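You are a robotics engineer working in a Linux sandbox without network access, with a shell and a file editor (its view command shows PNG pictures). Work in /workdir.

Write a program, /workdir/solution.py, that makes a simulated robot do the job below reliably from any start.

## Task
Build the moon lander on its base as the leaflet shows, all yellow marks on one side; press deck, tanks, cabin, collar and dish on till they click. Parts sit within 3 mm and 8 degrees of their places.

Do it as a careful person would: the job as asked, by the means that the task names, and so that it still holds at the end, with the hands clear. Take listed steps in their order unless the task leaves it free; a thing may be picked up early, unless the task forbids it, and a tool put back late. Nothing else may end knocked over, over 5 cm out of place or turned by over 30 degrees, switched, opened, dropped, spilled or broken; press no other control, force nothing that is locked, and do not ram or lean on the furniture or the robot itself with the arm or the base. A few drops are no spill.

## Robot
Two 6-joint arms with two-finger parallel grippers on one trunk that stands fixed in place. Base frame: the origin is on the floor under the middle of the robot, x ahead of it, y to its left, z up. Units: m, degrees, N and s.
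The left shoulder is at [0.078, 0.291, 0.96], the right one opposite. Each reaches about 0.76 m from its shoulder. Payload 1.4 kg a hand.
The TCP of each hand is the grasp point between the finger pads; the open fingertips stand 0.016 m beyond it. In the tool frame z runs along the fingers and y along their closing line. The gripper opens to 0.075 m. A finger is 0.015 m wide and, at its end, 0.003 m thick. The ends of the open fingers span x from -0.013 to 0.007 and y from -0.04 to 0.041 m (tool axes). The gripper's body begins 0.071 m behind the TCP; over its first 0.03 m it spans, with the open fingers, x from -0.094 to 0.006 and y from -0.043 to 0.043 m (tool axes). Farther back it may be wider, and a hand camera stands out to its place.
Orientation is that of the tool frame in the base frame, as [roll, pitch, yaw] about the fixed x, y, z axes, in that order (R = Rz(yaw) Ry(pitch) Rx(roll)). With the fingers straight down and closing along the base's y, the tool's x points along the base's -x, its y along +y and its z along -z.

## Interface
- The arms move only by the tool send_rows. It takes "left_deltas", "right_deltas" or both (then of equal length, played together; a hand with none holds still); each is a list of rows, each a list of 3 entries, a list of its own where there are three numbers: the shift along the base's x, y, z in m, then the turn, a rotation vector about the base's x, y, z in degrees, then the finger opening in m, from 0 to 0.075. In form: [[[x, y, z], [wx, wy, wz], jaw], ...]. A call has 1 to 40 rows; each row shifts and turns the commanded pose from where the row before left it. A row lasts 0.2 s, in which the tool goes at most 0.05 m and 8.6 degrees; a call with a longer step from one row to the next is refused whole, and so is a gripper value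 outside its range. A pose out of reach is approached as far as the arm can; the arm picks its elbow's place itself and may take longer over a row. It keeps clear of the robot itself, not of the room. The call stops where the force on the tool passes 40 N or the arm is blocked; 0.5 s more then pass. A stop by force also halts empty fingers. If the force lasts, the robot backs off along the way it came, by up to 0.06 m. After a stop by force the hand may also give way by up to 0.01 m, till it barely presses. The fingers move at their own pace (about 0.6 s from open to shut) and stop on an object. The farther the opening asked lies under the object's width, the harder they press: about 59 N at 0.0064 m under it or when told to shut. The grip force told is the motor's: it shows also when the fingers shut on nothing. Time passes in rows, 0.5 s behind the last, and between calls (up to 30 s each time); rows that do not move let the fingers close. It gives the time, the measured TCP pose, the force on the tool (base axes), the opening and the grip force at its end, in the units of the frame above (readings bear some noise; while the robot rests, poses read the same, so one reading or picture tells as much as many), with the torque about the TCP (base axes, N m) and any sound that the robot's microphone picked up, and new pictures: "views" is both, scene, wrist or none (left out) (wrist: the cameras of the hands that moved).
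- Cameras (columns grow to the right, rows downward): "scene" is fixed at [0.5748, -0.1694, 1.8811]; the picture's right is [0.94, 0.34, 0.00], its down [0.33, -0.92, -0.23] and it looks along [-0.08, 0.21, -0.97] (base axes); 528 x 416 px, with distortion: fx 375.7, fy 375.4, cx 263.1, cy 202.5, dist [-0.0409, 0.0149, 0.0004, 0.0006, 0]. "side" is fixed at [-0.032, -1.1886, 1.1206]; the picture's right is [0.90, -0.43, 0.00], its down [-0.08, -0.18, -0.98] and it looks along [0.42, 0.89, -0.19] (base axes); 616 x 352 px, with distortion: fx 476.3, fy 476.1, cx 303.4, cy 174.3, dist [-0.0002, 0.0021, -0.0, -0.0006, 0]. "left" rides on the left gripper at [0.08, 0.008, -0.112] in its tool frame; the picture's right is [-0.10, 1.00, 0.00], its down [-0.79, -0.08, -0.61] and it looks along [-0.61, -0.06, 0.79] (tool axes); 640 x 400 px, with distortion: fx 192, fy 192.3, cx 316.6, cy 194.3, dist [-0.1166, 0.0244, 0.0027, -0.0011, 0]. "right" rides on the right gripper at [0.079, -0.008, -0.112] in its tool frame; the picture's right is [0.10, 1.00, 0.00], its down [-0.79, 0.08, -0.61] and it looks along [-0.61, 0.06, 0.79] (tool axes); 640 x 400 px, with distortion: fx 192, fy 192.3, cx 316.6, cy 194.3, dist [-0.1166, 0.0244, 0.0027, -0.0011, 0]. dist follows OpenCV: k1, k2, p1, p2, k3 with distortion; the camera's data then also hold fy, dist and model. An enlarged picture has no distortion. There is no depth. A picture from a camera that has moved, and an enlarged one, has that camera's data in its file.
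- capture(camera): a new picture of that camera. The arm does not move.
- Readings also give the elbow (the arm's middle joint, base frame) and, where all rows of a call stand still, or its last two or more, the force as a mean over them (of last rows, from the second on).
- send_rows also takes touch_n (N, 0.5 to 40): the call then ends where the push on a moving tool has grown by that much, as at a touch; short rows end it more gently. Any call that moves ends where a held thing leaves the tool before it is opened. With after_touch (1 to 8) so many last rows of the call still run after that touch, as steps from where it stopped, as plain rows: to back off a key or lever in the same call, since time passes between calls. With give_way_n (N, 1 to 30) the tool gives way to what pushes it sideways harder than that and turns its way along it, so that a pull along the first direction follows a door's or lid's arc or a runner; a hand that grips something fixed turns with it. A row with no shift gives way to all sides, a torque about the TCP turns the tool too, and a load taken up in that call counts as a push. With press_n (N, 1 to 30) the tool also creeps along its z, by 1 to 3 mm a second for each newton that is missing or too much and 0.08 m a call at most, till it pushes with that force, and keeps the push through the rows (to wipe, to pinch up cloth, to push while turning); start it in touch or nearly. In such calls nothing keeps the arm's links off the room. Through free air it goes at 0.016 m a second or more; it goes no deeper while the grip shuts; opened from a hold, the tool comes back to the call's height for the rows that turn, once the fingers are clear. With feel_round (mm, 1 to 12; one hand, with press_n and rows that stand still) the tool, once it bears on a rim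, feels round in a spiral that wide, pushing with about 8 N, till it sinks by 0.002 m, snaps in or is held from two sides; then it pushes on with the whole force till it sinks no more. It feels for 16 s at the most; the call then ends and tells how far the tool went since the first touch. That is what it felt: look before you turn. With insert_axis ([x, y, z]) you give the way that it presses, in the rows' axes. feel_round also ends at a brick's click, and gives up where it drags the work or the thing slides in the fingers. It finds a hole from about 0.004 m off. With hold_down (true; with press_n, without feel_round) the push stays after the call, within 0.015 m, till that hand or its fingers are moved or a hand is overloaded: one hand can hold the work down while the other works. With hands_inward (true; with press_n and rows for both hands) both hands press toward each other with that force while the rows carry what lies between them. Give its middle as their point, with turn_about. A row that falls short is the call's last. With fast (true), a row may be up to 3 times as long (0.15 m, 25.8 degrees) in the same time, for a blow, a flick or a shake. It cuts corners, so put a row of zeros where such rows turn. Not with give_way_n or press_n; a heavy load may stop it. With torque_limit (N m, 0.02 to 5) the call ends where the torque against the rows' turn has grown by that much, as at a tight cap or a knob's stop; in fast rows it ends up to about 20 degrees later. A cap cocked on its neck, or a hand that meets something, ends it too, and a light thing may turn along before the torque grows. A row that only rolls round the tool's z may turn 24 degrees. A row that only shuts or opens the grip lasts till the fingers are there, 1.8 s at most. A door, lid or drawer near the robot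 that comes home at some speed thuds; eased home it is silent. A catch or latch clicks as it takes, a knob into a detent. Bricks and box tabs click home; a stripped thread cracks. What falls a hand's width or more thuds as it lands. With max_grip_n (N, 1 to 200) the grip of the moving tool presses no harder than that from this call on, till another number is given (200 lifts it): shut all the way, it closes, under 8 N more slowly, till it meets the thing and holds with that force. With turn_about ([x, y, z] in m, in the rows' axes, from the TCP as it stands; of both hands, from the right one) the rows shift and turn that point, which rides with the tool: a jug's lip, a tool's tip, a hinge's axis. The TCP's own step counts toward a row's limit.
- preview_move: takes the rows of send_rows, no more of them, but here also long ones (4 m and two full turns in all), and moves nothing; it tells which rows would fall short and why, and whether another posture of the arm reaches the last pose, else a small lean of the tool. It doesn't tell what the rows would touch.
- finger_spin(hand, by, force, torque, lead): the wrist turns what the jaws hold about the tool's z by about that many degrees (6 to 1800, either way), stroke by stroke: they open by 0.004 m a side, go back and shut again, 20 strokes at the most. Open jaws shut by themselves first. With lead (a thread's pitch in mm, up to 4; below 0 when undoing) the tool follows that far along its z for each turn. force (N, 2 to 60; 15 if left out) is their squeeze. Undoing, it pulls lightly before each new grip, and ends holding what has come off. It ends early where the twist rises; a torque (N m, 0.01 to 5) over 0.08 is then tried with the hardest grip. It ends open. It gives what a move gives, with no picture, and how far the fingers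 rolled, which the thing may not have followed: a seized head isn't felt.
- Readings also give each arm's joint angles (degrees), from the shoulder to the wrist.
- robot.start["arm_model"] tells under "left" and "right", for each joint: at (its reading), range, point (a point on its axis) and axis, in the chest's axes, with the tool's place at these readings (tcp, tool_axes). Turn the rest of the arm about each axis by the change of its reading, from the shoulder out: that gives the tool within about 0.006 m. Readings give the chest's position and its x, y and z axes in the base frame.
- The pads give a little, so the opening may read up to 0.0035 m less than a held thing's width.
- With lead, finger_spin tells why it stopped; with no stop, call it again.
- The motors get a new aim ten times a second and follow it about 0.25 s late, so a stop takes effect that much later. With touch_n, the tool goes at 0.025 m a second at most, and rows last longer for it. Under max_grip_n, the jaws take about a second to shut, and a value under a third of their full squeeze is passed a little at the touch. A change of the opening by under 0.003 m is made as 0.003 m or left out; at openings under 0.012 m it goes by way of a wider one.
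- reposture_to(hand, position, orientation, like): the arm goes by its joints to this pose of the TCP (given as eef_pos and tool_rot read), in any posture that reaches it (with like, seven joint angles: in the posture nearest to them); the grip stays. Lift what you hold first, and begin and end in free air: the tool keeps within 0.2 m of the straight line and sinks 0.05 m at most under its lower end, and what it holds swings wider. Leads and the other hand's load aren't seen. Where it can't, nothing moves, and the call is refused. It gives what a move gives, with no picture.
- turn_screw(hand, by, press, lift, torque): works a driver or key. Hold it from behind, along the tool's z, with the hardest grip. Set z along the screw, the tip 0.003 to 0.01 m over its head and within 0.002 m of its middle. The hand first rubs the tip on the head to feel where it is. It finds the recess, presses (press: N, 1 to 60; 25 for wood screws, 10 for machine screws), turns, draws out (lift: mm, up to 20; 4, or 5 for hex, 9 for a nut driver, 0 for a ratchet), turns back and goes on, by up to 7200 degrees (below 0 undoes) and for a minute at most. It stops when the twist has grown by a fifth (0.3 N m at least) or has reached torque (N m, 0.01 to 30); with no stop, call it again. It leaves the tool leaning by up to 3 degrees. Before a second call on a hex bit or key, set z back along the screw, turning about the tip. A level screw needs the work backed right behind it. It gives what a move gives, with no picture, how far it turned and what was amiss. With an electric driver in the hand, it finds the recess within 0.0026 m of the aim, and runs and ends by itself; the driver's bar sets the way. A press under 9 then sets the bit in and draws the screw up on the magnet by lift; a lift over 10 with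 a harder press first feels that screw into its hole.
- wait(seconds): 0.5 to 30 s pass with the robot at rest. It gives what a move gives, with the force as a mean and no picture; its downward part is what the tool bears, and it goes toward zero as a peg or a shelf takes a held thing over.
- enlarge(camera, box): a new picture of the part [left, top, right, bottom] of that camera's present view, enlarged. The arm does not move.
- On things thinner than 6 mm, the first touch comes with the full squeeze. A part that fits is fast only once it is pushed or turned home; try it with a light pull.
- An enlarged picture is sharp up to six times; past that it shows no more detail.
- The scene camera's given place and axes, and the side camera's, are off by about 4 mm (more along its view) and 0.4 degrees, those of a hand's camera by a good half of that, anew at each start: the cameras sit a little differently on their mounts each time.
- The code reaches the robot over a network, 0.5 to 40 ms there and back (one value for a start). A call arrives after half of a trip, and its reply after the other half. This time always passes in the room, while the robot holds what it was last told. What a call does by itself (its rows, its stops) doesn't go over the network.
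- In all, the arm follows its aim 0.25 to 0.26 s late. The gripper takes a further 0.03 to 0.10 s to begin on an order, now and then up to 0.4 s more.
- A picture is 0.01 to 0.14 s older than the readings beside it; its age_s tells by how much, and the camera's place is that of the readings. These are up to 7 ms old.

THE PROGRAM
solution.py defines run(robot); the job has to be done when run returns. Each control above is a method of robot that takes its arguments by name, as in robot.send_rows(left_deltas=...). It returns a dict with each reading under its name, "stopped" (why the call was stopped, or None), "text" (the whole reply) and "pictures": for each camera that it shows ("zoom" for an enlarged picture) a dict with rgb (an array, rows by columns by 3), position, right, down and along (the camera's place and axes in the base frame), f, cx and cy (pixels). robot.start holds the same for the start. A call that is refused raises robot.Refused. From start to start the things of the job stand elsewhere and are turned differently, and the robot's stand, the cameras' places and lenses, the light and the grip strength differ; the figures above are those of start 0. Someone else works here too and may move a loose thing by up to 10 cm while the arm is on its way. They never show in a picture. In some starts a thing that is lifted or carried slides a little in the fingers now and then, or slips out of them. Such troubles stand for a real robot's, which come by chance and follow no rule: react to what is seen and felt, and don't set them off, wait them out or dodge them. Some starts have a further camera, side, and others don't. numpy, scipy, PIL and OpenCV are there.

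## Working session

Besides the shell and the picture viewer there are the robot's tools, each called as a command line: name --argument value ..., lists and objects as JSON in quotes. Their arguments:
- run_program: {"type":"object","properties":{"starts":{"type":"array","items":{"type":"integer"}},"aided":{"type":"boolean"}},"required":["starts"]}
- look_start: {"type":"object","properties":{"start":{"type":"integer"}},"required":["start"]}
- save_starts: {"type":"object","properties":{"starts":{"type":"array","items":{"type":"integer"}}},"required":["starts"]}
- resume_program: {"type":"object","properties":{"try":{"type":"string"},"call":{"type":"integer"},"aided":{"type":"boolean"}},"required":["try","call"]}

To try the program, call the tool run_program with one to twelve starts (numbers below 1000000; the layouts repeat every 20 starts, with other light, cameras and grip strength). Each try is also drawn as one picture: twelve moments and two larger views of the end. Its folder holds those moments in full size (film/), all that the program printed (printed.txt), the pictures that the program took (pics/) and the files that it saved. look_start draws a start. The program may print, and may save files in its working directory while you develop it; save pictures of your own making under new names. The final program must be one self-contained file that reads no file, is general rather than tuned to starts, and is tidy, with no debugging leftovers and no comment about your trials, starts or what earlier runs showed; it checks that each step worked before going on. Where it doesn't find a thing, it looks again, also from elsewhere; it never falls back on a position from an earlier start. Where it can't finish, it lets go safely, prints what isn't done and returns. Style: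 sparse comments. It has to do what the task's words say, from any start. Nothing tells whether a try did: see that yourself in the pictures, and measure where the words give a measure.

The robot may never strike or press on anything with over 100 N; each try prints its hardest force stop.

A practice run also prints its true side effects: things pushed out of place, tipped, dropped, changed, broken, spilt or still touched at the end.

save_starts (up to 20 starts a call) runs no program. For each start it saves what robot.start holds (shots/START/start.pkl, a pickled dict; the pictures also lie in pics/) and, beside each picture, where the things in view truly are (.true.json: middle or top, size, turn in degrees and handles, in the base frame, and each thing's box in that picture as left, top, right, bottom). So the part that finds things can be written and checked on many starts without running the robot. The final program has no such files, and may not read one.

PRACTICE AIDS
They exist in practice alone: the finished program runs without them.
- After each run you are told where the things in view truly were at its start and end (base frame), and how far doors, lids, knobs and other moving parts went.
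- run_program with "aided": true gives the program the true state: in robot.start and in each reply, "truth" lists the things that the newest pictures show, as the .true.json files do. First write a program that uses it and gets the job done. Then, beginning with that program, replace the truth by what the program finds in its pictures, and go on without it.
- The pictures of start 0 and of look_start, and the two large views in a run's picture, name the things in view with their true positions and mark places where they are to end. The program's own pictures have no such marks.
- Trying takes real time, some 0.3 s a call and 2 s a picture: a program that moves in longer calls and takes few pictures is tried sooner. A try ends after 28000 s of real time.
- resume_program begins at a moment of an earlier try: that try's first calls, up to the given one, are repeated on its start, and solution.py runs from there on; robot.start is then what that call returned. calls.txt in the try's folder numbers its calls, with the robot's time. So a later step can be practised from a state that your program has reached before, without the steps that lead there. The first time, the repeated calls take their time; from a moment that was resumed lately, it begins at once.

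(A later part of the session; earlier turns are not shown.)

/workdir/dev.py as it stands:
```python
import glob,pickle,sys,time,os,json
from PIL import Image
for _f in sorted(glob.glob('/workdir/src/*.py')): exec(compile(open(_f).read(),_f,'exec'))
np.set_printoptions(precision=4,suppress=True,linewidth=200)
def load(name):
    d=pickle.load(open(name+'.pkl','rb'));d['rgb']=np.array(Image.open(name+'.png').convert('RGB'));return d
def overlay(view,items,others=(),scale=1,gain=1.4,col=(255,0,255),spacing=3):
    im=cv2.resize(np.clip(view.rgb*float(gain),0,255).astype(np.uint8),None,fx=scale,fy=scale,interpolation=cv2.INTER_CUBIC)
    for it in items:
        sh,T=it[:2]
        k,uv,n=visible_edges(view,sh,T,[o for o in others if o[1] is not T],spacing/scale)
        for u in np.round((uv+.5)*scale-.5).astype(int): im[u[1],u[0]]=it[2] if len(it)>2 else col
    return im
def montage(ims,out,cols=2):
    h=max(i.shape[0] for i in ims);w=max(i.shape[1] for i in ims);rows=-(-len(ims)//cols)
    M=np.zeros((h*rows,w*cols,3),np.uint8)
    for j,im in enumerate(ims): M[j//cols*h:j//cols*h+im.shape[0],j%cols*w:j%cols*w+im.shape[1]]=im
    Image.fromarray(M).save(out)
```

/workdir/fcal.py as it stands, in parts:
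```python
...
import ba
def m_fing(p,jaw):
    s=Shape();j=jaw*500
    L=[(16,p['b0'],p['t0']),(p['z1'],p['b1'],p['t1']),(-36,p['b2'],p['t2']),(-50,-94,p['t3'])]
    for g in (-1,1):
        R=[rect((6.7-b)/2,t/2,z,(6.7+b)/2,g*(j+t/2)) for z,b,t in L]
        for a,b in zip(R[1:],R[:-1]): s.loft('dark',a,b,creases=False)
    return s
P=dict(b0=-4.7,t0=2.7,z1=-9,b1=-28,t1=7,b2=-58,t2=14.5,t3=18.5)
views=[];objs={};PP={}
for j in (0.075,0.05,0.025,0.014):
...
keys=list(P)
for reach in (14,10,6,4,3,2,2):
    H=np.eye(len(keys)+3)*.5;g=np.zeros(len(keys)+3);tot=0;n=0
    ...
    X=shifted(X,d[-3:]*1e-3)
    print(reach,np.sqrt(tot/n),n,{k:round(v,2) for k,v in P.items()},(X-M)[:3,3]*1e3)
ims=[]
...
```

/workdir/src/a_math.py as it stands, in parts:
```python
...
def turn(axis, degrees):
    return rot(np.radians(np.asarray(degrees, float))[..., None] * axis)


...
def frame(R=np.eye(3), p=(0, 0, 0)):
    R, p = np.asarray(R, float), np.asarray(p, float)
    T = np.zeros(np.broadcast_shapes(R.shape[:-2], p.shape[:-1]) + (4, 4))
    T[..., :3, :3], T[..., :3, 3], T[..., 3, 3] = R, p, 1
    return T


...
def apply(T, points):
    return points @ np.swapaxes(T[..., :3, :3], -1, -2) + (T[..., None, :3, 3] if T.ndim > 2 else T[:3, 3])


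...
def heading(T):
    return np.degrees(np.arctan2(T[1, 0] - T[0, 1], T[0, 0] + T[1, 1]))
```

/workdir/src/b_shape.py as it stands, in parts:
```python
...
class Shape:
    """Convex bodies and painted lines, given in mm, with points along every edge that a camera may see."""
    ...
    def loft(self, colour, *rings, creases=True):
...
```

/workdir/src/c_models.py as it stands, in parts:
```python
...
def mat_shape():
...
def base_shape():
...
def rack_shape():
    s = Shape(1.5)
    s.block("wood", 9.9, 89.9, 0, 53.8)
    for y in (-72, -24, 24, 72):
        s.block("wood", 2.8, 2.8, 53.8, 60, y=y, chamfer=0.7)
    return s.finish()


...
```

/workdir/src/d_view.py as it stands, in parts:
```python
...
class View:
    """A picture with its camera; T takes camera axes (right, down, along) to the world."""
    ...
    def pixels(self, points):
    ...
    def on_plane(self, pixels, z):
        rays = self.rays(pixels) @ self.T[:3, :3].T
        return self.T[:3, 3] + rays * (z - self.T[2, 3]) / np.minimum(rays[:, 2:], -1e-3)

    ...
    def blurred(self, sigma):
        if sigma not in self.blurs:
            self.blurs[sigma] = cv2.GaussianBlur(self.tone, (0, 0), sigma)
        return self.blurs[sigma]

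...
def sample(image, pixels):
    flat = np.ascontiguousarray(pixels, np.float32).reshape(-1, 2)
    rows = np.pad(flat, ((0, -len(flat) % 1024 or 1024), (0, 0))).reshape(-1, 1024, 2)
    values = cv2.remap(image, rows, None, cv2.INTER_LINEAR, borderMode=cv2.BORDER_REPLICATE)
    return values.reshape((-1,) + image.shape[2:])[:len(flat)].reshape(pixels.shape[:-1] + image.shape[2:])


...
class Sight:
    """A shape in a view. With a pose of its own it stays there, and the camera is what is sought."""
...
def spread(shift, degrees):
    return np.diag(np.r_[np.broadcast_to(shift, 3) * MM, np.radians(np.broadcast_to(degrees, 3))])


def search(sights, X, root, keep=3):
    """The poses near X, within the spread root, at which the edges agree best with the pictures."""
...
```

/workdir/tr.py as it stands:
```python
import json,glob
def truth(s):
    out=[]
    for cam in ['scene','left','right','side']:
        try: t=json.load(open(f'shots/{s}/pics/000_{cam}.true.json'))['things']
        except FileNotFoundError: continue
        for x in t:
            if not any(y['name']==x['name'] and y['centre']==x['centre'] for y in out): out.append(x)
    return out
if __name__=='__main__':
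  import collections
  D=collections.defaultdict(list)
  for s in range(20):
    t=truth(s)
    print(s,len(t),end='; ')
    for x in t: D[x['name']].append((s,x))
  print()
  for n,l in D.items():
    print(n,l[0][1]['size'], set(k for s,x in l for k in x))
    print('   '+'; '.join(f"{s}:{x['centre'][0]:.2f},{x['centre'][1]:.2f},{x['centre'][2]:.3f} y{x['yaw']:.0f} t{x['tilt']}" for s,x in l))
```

View /workdir/v/m.png

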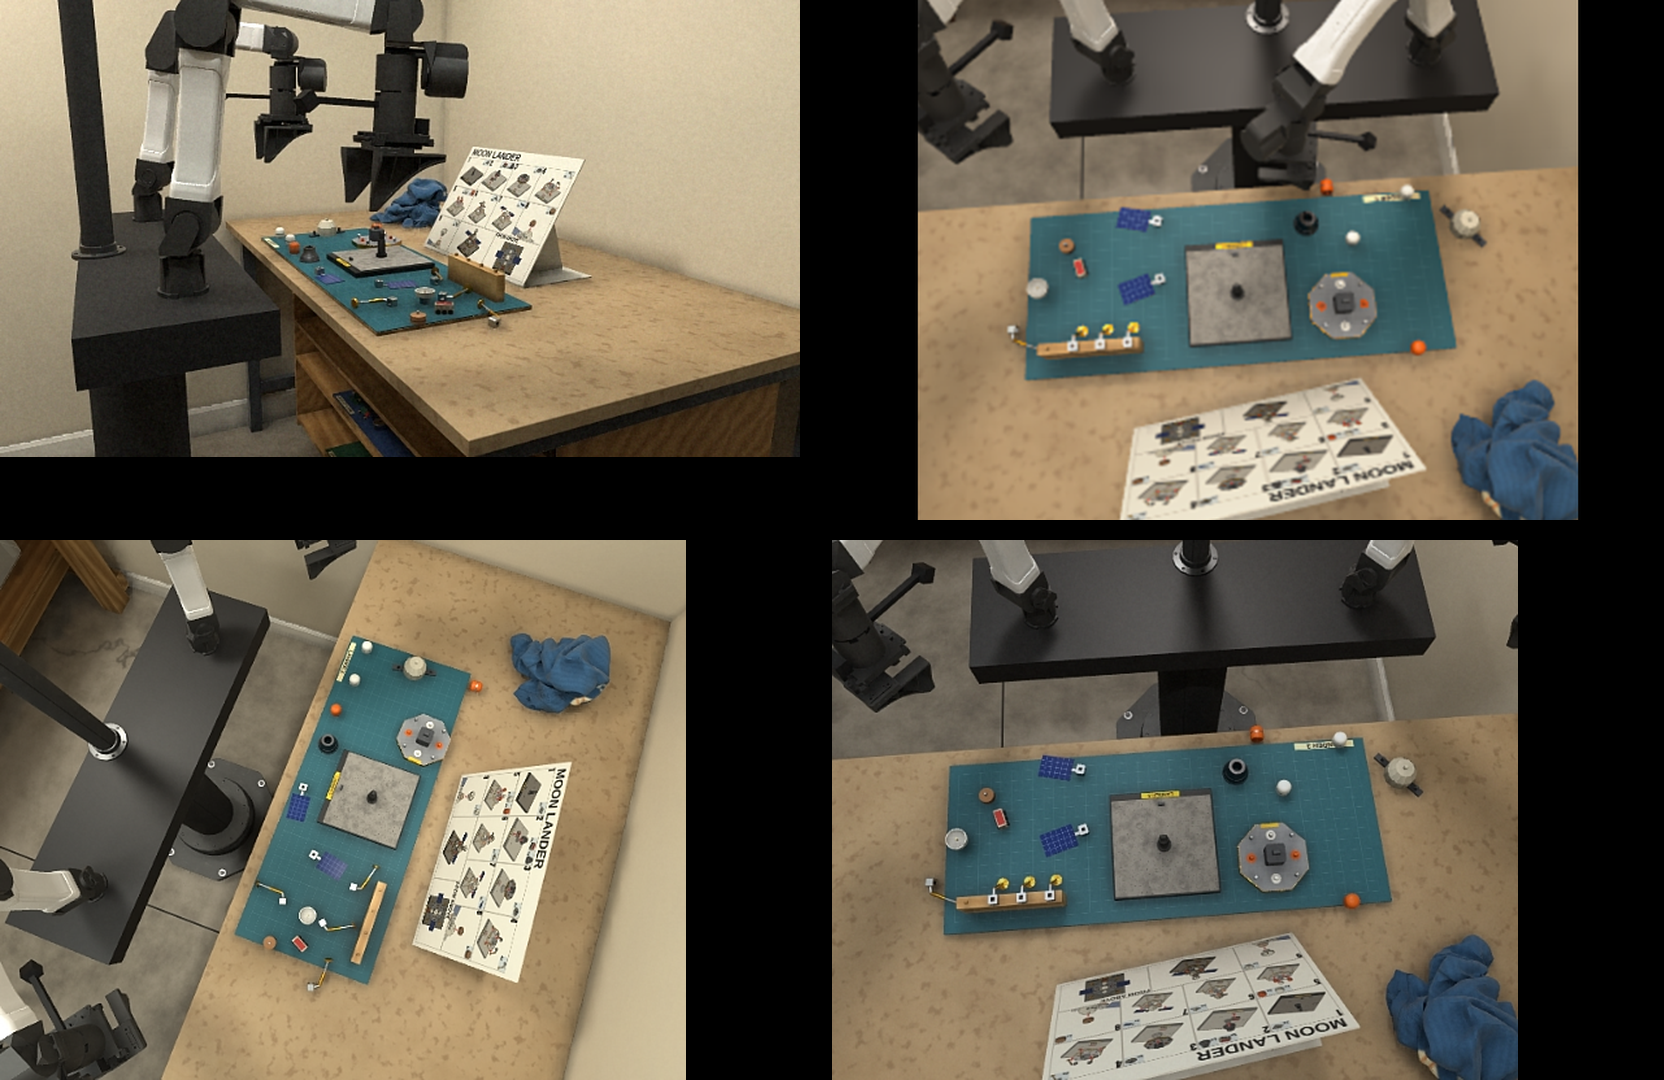

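run_program --starts '[0]' --aided true

```text
start 0: the program ran to its end; ended at 17 s after 266 calls; force stops 0; side effects: none; picture: runs/008_start0/film.png
truly, at the start (base frame, m): engine bell middle [0.404, 0.196, 0.766], turned -93.0 degrees; landing leg middle [0.406, -0.183, 0.758], turned 109.0 degrees; landing leg middle [0.596, -0.08, 0.758], turned 4.0 degrees; landing leg middle [0.573, -0.314, 0.754], turned 19.0 degrees; landing leg middle [0.573, -0.2, 0.758], turned -42.0 degrees; solar wing middle [0.502, -0.077, 0.756], turned -11.0 degrees; solar wing middle [0.391, 0.036, 0.756], turned -84.0 degrees; moon rover middle [0.508, -0.267, 0.758], turned -28.0 degrees; descent deck middle [0.62, 0.285, 0.774], turned -4.0 degrees; orange lander tank middle [0.702, 0.469, 0.753], turned -83.0 degrees; orange lander tank middle [0.393, 0.283, 0.763], turned 44.0 degrees; white lander tank middle [0.408, 0.472, 0.763], turned 117.0 degrees; white lander tank middle [0.409, 0.375, 0.763], turned 52.0 degrees; crew cabin middle [0.541, 0.458, 0.772], turned -169.0 degrees; docking collar middle [0.444, -0.288, 0.759], turned 121.0 degrees; dish antenna middle [0.503, -0.203, 0.761], turned 28.0 degrees
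truly, at the end (base frame, m): engine bell middle [0.404, 0.196, 0.766], turned -93.0 degrees; landing leg middle [0.406, -0.183, 0.758], turned 109.0 degrees; landing leg middle [0.596, -0.08, 0.758], turned 4.0 degrees; landing leg middle [0.573, -0.314, 0.754], turned 19.0 degrees; landing leg middle [0.573, -0.2, 0.758], turned -42.0 degrees; solar wing middle [0.502, -0.077, 0.756], turned -11.0 degrees; solar wing middle [0.391, 0.036, 0.756], turned -84.0 degrees; moon rover middle [0.508, -0.267, 0.758], turned -28.0 degrees; descent deck middle [0.62, 0.285, 0.774], turned -4.0 degrees; orange lander tank middle [0.702, 0.469, 0.753], turned -83.0 degrees; orange lander tank middle [0.393, 0.283, 0.763], turned 44.0 degrees; white lander tank middle [0.408, 0.472, 0.763], turned 117.0 degrees; white lander tank middle [0.409, 0.375, 0.763], turned 52.0 degrees; crew cabin middle [0.541, 0.458, 0.772], turned -169.0 degrees; docking collar middle [0.444, -0.288, 0.759], turned 121.0 degrees; dish antenna middle [0.503, -0.203, 0.761], turned 28.0 degrees
```

```bash
cd /workdir; cat runs/008_start0/out.txt | grep -v '^right\|^chest' | cut -c1-400; python - <<'EOF'
import pickle,numpy as np,lib1,collections,re
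res=pickle.load(open('runs/008_start0/res.pkl','rb'))
print(collections.Counter(re.sub(r'[-\d.]+','#',t)[:300] for _,_,t in res).most_common(8))
for q0,q,t in [r for r in res if 'every' not in r[2]][:6]: print(np.round(q),t)
EOF
```

```text
0.9 [10.1  9.1 89.2 72.1 90.6  4. ]
1.9 [-39.6   9.3  91.1  71.9  90.3  -3.8]
time_s: 15.4
left_eef_pos: [0.2875, 0.0948, 0.81]
left_tool_rot: [179.9, 36.7, 140.0]
left_contact_force: [2.0, -1.4, -0.9]
left_mean force: [1.66, -1.32, -0.89]
left_torque: [0.02, 0.04, 0.0]
left_grip_width: 0.0751
left_finger_force: 0.0
left_joint angles: [42.6, 3.8, 0.0, 150.4, -10.8, 91.6, 2.1]
left_elbow: [0.0881, 0.275, 1.2229]
left joints allow a turn about the tool's z of: [70.0, 0.0]
time_s: 16.3
left_eef_pos: [0.2866, 0.0945, 0.8098]
left_tool_rot: [-178.2, 36.0, 144.5]
left_contact_force: [-0.7, 1.5, -0.2]
left_torque: [-0.07, -0.04, -0.04]
left_grip_width: 0.0751
left_finger_force: 0.1
left_joint angles: [42.7, 3.9, 0.0, 149.8, -9.7, 92.4, 5.8]
left_elbow: [0.0881, 0.274, 1.2229]
left hand out of reach, approached as far as the arm can: row 2 (row 2: the arm would meet the robot's body; short by 0.001 m and 8.0 degrees)
left joints allow a turn about the tool's z of: [80.0, 0.0]
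[('every row is in reach', 252), ("left hand would fall short: row # (row #: the arm would meet the robot's body; short by # m and # degrees; no clear posture reaches the last pose from here; it does with the tool turned by [#, #, #] degrees about the base axes)", 4), ("left hand would fall short: row #, # (row #: the arm would meet the robot's body; short by # m and # degrees; no clear posture reaches the last pose from here; it does with the tool turned by [#, #, #] degrees about the base axes)", 2), ("left hand would fall short: row #, #, #, #, # (row #: the arm would meet the robot's body; short by # m and # degrees; no clear posture reaches the last pose from here; it does with the tool turned by [#, #, #] degrees about the base axes)", 1), ("left hand would fall short: row #, #, #, #, #, #, # (row #: the arm would meet the robot's body; short by # m and # degrees; no clear posture reaches the last pose from here; it does with the tool turned by [#, #, #] degrees about the base axes)", 1)]
[ 66.   7. 157. -39. 116.  17.] left hand would fall short: row 26, 27, 28, 29, 30 (row 26: the arm would meet the robot's body; short by 0.01 m and 2.0 degrees; no clear posture reaches the last pose from here; it does with the tool turned by [-12.0, 9.0, -26.0] degrees about the base axes)
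[ 23. -16. 175.  -9. 119.  41.] left hand would fall short: row 24, 25, 26, 27, 28, 29, 30 (row 24: the arm would meet the robot's body; short by 0.005 m and 1.0 degrees; no clear posture reaches the last pose from here; it does with the tool turned by [-13.0, 27.0, 0.0] degrees about the base axes)
[-37.   9. 146.   4.  84. -15.] left hand would fall short: row 30 (row 30: the arm would meet the robot's body; short by 0.009 m and 1.0 degrees; no clear posture reaches the last pose from here; it does with the tool turned by [-13.0, -5.0, -6.0] degrees about the base axes)
[ 40.  19. 154.   6. 110. -93.] left hand would fall short: row 30 (row 30: the arm would meet the robot's body; short by 0.005 m and 3.0 degrees; no clear posture reaches the last pose from here; it does with the tool turned by [9.0, 10.0, 5.0] degrees about the base axes)
[ 64.  23. 142. -36. 126.  25.] left hand would fall short: row 30 (row 30: the arm would meet the robot's body; short by 0.009 m and 2.0 degrees; no clear posture reaches the last pose from here; it does with the tool turned by [-7.0, 3.0, -13.0] degrees about the base axes)
[ 54.  13. 134.  27. 116.  76.] left hand would fall short: row 30 (row 30: the arm would meet the robot's body; short by 0.003 m and 1.0 degrees; no clear posture reaches the last pose from here; it does with the tool turned by [-13.0, 6.0, -5.0] degrees about the base axes)
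```

```bash
cd /workdir; python - <<'EOF'
import pickle,numpy as np,lib1,collections,re
res=pickle.load(open('runs/008_start0/res.pkl','rb'))
pts={'cam':[.089,0,-.124],'b1':[-.094,.043,-.06],'b2':[-.094,-.043,-.06],'f1':[.006,.043,-.07],'f2':[.006,-.043,-.07],'W':[-.044,0,-.166]}
def show(q):
    T=lib1.fk('left',q);return ' '.join(f'{k}:{np.round((T[:3,:3]@v+T[:3,3])*1e3).astype(int)}' for k,v in pts.items() if k in('cam','W'))
ok=[]
for q0,q,t in res:
    m=re.search(r'\(row (\d+)',t)
    if m: r=int(m[1]);qq=q0+(q-q0)*(r-.5)/30;print(np.round(qq),show(qq))
    else:
        T=lib1.fk('left',q);ok.append((T[:3,:3]@pts['cam']+T[:3,3],q))
print(show(np.array([42.7, 3.9, 149.8, -9.7, 92.4, 5.8])))
for c,q in sorted(ok,key=lambda e:e[0][0])[:14]: print('ok',np.round(q),show(q))
EOF
```

```text
[ 58.   8. 147. -23. 112.  14.] cam:[167 103 847] W:[204  71 978]
[ 20. -10. 157.   8. 113.  32.] cam:[153 214 874] W:[239 234 982]
[-36.   9. 145.   5.  84. -15.] cam:[159 408 869] W:[261 446 957]
[ 39.  19. 153.   7. 109. -91.] cam:[306 279 905] W:[217 173 901]
[ 63.  22. 141. -34. 125.  25.] cam:[169  43 803] W:[199  30 938]
[ 53.  13. 133.  27. 116.  75.] cam:[132  43 876] W:[225  82 973]
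[ 61.  14. 134. -10. 100.  10.] cam:[167  77 863] W:[215  26 983]
[ 68.  52.  84.  59. 106. -43.] cam:[274  38 927] W:[219 -90 917]
cam:[171 182 858] W:[239 135 970]
ok [ 67.   4. 136.   5. 125.  39.] cam:[116  54 888] W:[ 170   38 1015]
ok [-31. -11. 152.  26.  73. -50.] cam:[122 436 908] W:[222 396 997]
ok [-54.  -8. 143.  21.  54. -52.] cam:[125 493 903] W:[ 194  485 1024]
ok [-48.  12. 136.  24.  75. -60.] cam:[126 522 891] W:[238 495 970]
ok [ 70.  21. 114.  48. 140.  94.] cam:[127 -27 871] W:[ 175   -7 1001]
ok [-58.  -8. 150.  17.  36. -65.] cam:[135 487 861] W:[170 475 995]
ok [ 66.  42.  70.  55. 102.  43.] cam:[144 -80 968] W:[ 251 -122 1047]
ok [ 61.  -6. 150. -17.  98.   6.] cam:[148 122 883] W:[ 176   87 1015]
ok [ 44.   1. 131.  29.  98.  22.] cam:[152 150 948] W:[ 254  111 1035]
ok [ 45.   3. 122.  46. 108.  65.] cam:[152  62 973] W:[ 256  102 1058]
ok [ 66.  53.  65.  51. 101.  42.] cam:[ 154 -102  910] W:[ 262 -146  986]
ok [ 56.  -5. 150. -13. 122.  26.] cam:[154 113 873] W:[ 194  101 1006]
ok [  2. -23. 151.  37. 108.  49.] cam:[158 214 938] W:[ 226  295 1029]
ok [  7. -25. 155.  34. 116.  56.] cam:[158 207 915] W:[ 214  282 1019]
```

```bash
cd /workdir
cat > m1.py <<'EOF'
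from dev import *
from tr import truth
mat,base,rack=mat_shape(),base_shape(),rack_shape()
out={};ims=[]
for s in range(20):
    d=pickle.load(open(f'shots/{s}/start.pkl','rb'));v=View(d['pictures']['scene'])
    r,g,b=v.blurred(1.0).transpose(2,0,1)
    m=((g-r>.2)&(b-r>.15)&(b-g<.22)).astype(np.uint8)
    n,lab,st,_=cv2.connectedComponentsWithStats(cv2.morphologyEx(m,cv2.MORPH_OPEN,np.ones((3,3))))
    k=1+st[1:,4].argmax();ys,xs=np.nonzero(lab==k);P=v.on_plane(np.c_[xs,ys],.749)[:,:2]
    (cx,cy),(w,h),a=cv2.minAreaRect((P*1000).astype(np.float32));a=(a+(90 if w>h else 0)+90)%180-90
    Tm=frame(turn(EZ,a),[cx/1e3,cy/1e3,.749])
    f=fit([Sight(v,mat)],Tm,spread([8,8,5],1.5)[:,[0,1,2,5]]);Tm=f.T
    fb=fit([Sight(v,base,spacing=2)],Tm@frame(p=[.03,0,0]),spread(8,3)[:,[0,1,5]]);fr=fit([Sight(v,rack,spacing=2)],Tm@frame(p=[.115,-.27,0]),spread(8,3)[:,[0,1,5]])
    print(s,np.round([w,h,a]),Tm[:3,3],round(heading(Tm),2),round(f.score,2),[(np.round((inv(Tm)@x.T)[:2,3]*1e3,1),round(heading(inv(Tm)@x.T),1),round(x.score,2)) for x in (fb,fr)],np.round(v.T[:3,3],2),round(v.f[0]))
    out[s]=Tm
    X,Y=np.meshgrid(np.arange(-.3,.55,.003),np.arange(-.65,.65,.003));W=apply(Tm,np.stack([X,Y,0*X],-1).reshape(-1,3)).reshape(X.shape+(3,))
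    ims.append(sample(v.rgb,v.pixels(W))[::-1])
pickle.dump(out,open('mats.pkl','wb'));montage(ims,'v/m.png',7)
EOF
python m1.py
```

```text
0 [795. 317.  -0.] [0.5217 0.1076 0.7475] -0.27 0.23 [(array([29.3, -0.8]), np.float64(0.0), np.float64(0.77)), (array([ 115.3, -269.9]), np.float64(0.1), np.float64(0.74))] [ 0.57 -0.17  1.88] 376
1 [315. 794.   0.] [ 0.4654 -0.0555  0.748 ] 0.19 0.2 [(array([29.3,  1.6]), np.float64(-0.1), np.float64(0.72)), (array([ 115.3, -268.9]), np.float64(0.2), np.float64(0.71))] [ 0.52 -0.2   1.9 ] 353
2 [312. 790.   0.] [0.5734 0.0619 0.7426] 0.09 0.27 [(array([30.5, -0.6]), np.float64(-0.0), np.float64(0.7)), (array([ 115.9, -269.7]), np.float64(0.2), np.float64(0.65))] [0.32 0.23 1.84] 426
3 [797. 316.  -0.] [ 0.5713 -0.0056  0.7462] -0.08 0.27 [(array([31.1,  0.9]), np.float64(0.0), np.float64(0.77)), (array([ 116.1, -269.3]), np.float64(0.3), np.float64(0.65))] [ 0.06 -0.16  2.17] 540
4 [793. 311.  -0.] [0.5603 0.1014 0.746 ] -0.25 0.22 [(array([30.6, -1.5]), np.float64(0.1), np.float64(0.73)), (array([ 116.4, -270. ]), np.float64(0.3), np.float64(0.68))] [0.28 0.28 1.89] 359
5 [787. 311.  -0.] [ 0.5677 -0.0457  0.7391] -0.01 0.25 [(array([29.4, -0. ]), np.float64(-0.0), np.float64(0.74)), (array([ 115.2, -269.6]), np.float64(-0.0), np.float64(0.68))] [ 0.63 -0.04  1.9 ] 440
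6 [317. 796.   0.] [ 0.5213 -0.0935  0.7463] 0.3 0.29 [(array([28.7, -0.5]), np.float64(0.0), np.float64(0.76)), (array([ 113.7, -270.2]), np.float64(0.1), np.float64(0.63))] [ 0.77 -0.2   2.17] 540
7 [796. 317.  -0.] [ 0.5751 -0.0057  0.7469] -0.38 0.28 [(array([30. ,  0.8]), np.float64(0.1), np.float64(0.75)), (array([ 116.1, -269.6]), np.float64(0.2), np.float64(0.66))] [ 0.33 -0.03  1.91] 360
8 [314. 794.   0.] [ 0.4248 -0.0047  0.7482] 0.18 0.29 [(array([28.7,  0.4]), np.float64(-0.0), np.float64(0.74)), (array([ 113.9, -269.6]), np.float64(-0.1), np.float64(0.7))] [ 0.69 -0.02  1.84] 444
9 [312. 789.   0.] [ 0.5224 -0.0582  0.7398] 0.27 0.23 [(array([31. ,  0.3]), np.float64(-0.2), np.float64(0.76)), (array([ 116. , -269.2]), np.float64(0.3), np.float64(0.63))] [ 0.03 -0.04  2.18] 540
10 [791. 312.  -0.] [0.5201 0.008  0.7436] -0.27 0.26 [(array([28.9, -0.1]), np.float64(-0.0), np.float64(0.77)), (array([ 114.3, -270.5]), np.float64(-0.1), np.float64(0.69))] [ 0.71 -0.04  2.2 ] 540
11 [316. 799.   0.] [0.4739 0.1086 0.7546] 0.22 0.3 [(array([28.8, -0.7]), np.float64(-0.1), np.float64(0.76)), (array([ 113.8, -269. ]), np.float64(-0.0), np.float64(0.59))] [0.73 0.06 1.86] 433
12 [342. 313.  -0.] [ 0.4659 -0.3271  0.7429] -0.32 0.14 [(array([ 52.3, -10.1]), np.float64(-1.7), np.float64(0.24)), (array([ 121.7, -261.6]), np.float64(-0.0), np.float64(0.06))] [ 0.23 -0.35  1.81] 362
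13 [793. 313.  -0.] [ 0.5261 -0.0464  0.7488] -0.03 0.27 [(array([30.6, -0.2]), np.float64(-0.3), np.float64(0.76)), (array([ 115.4, -270.3]), np.float64(0.1), np.float64(0.7))] [0.26 0.26 1.86] 420
14 [404. 312.  -0.] [0.4653 0.2762 0.7442] -0.26 0.17 [(array([ 2.6, -1.1]), np.float64(3.7), np.float64(0.24)), (array([ 129.9, -270.6]), np.float64(0.4), np.float64(0.32))] [0.21 0.36 1.83] 340
15 [316. 795.   0.] [ 0.4143 -0.0645  0.7437] 0.17 0.2 [(array([30.3, -0.3]), np.float64(0.1), np.float64(0.7)), (array([ 116. , -269.7]), np.float64(0.3), np.float64(0.55))] [ 0.28 -0.19  2.24] 506
16 [312. 790.   1.] [0.5704 0.0036 0.7408] 0.52 0.24 [(array([30.8, -0.7]), np.float64(-0.2), np.float64(0.75)), (array([ 115.7, -269.8]), np.float64(0.2), np.float64(0.61))] [0.23 0.2  1.87] 365
17 [310. 684.   0.] [ 0.4127 -0.0519  0.7428] 0.03 0.19 [(array([29.2, 27.2]), np.float64(-0.2), np.float64(0.3)), (array([ 116.1, -244.6]), np.float64(0.3), np.float64(0.55))] [ 0.29 -0.    1.89] 434
18 [794. 316.  -0.] [ 0.5717 -0.0511  0.7436] -0.37 0.28 [(array([30.3, -0.1]), np.float64(0.0), np.float64(0.75)), (array([ 115.9, -269.8]), np.float64(0.7), np.float64(0.65))] [ 0.33 -0.16  1.89] 428
19 [794. 316.  -0.] [ 0.4728 -0.0999  0.7466] -0.17 0.3 [(array([29.3,  0.4]), np.float64(0.0), np.float64(0.75)), (array([ 113.6, -270.4]), np.float64(0.1), np.float64(0.74))] [ 0.76 -0.1   1.85] 474
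```

View /workdir/v/m.png

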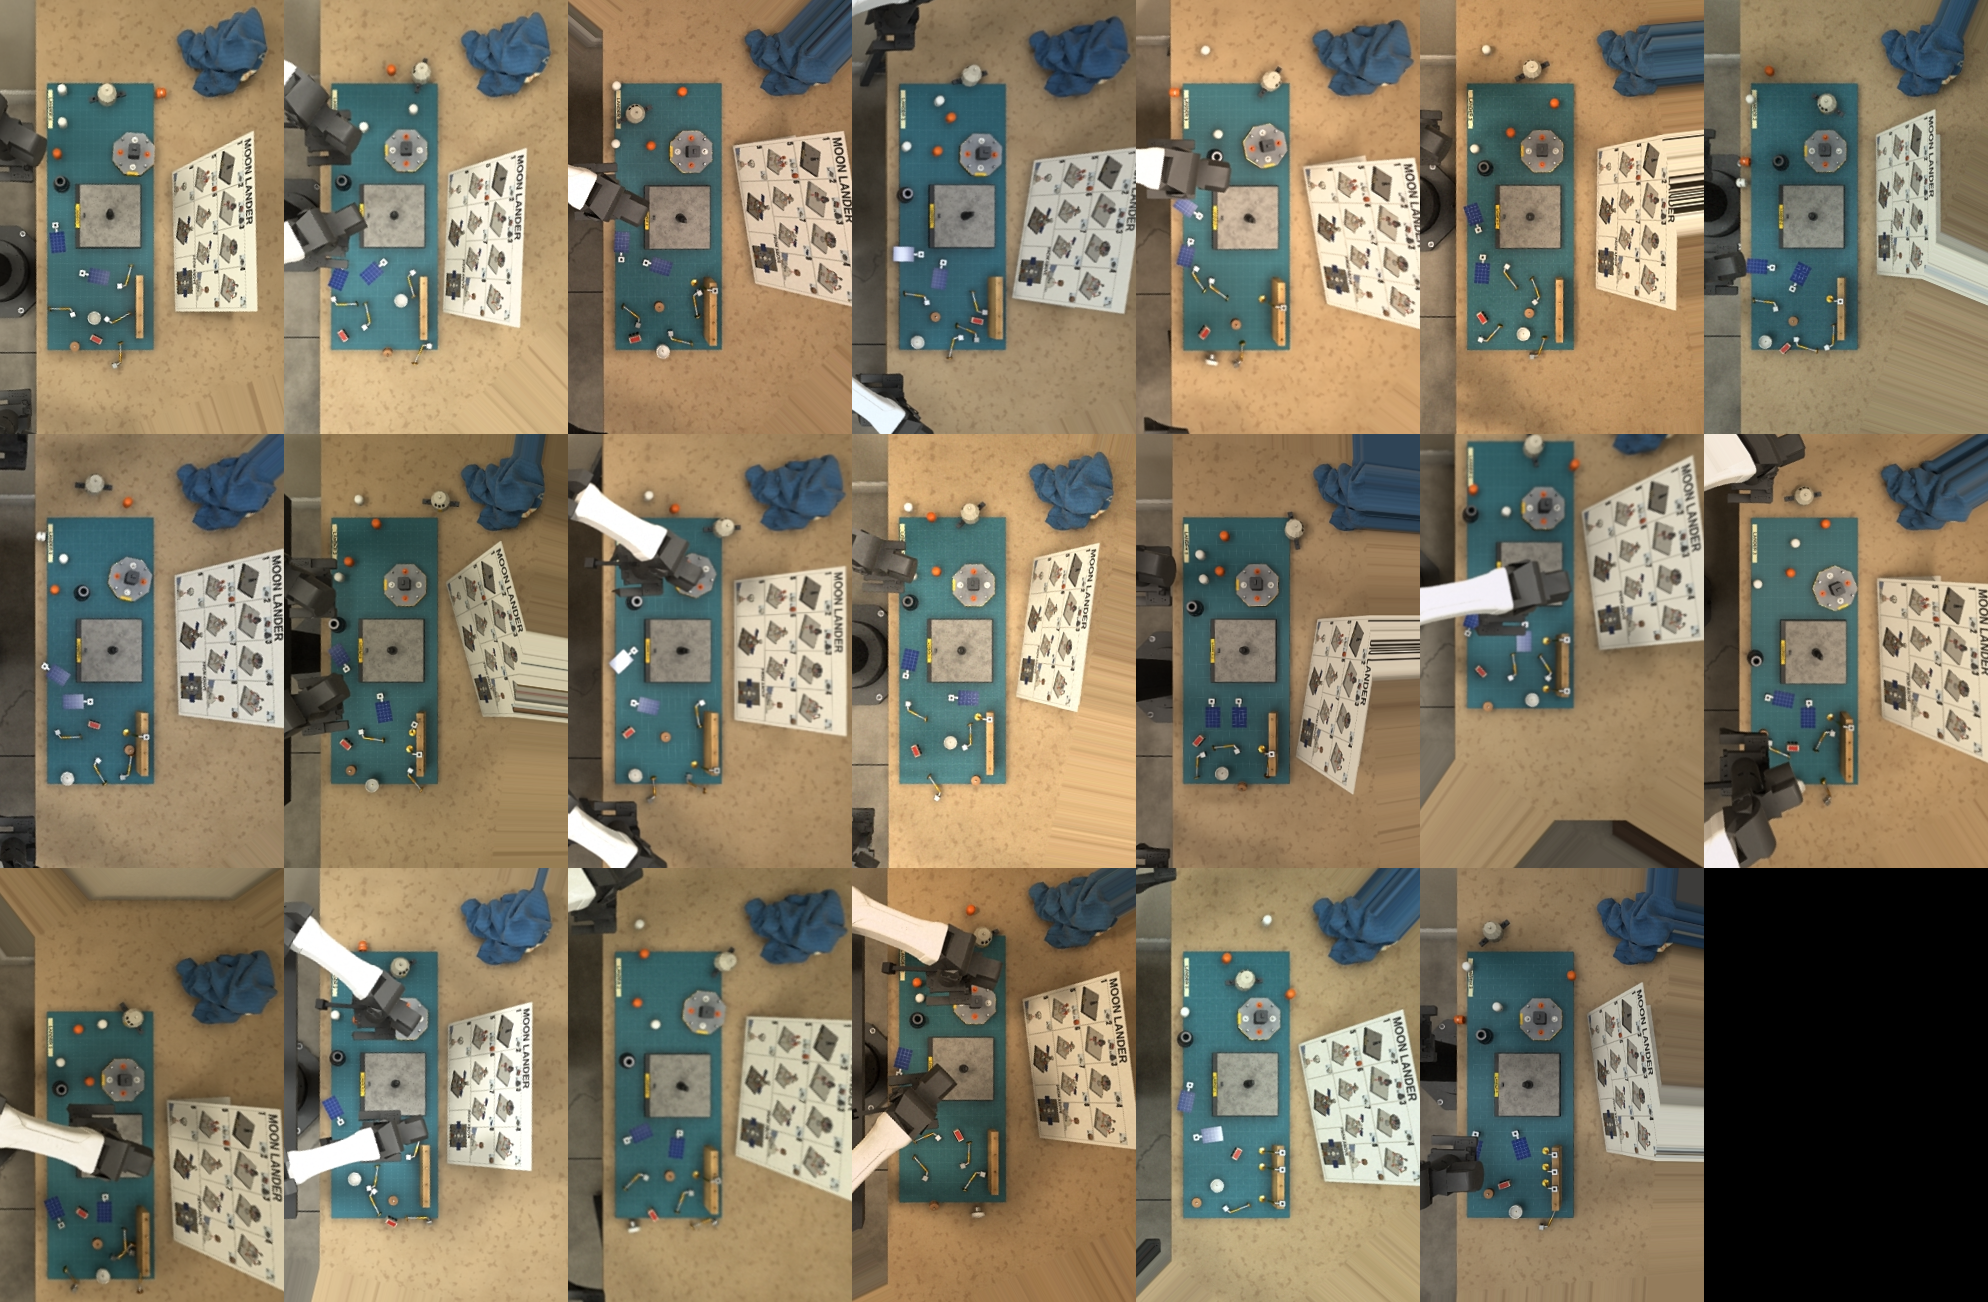

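```bash
cd /workdir; python - <<'EOF'
s=open('fcal.py').read()
a=s.index('def m_fing');b=s.index('views=[]')
s=s[:a]+'''def m_fing(p,jaw):
    s=Shape();j=jaw*500
    L=[(16,-4.7,p['t0'],p['t0'],0),(p['z1'],-4.7-(16-p['z1'])*.94,p['t1'],p['u1'],p['r1']),(-36,-58,p['t2'],p['u2'],p['r2']),(-50,-94,p['t3'],p['t3'],p['r2']*1.5)]
    for g in (-1,1):
        R=[np.array([(6.7,g*j,z),(6.7,g*(j+t),z),(b,g*(j+u),z),(b,g*(j+r),z)])[::g] for z,b,t,u,r in L]
        for a,b in zip(R[1:],R[:-1]): s.loft('dark',a,b,creases=False)
    return s
P=dict(t0=3,z1=-8,t1=6.8,u1=6.8,r1=.5,t2=17,u2=15,r2=2,t3=22)
'''+s[b:]
s=s.replace("(14,10,6,4,3,2,2)","(14,10,8,6,5,4,3,3,2,2,2)").replace("round(v,2)","round(float(v),2)")
open('fcal.py','w').write(s)
EOF
python fcal.py | tail -3
```

```text
2 0.3284653526418496 901.3974341220685 {'t0': 2.91, 'z1': -10.29, 't1': 7.43, 'u1': 6.8, 'r1': 0.72, 't2': 17.98, 'u2': 15.0, 'r2': 3.0, 't3': 23.81} [ 1.0759 -2.0577 -1.1839]
2 0.31421723506557014 912.7589982770941 {'t0': 2.9, 'z1': -10.49, 't1': 7.48, 'u1': 6.8, 'r1': 0.75, 't2': 17.99, 'u2': 15.0, 'r2': 3.07, 't3': 23.8} [ 1.0813 -2.0596 -1.1967]
2 0.3067140924405266 911.3505133105243 {'t0': 2.89, 'z1': -10.59, 't1': 7.51, 'u1': 6.8, 'r1': 0.8, 't2': 17.99, 'u2': 15.0, 'r2': 3.13, 't3': 23.79} [ 1.0792 -2.0605 -1.2053]
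```

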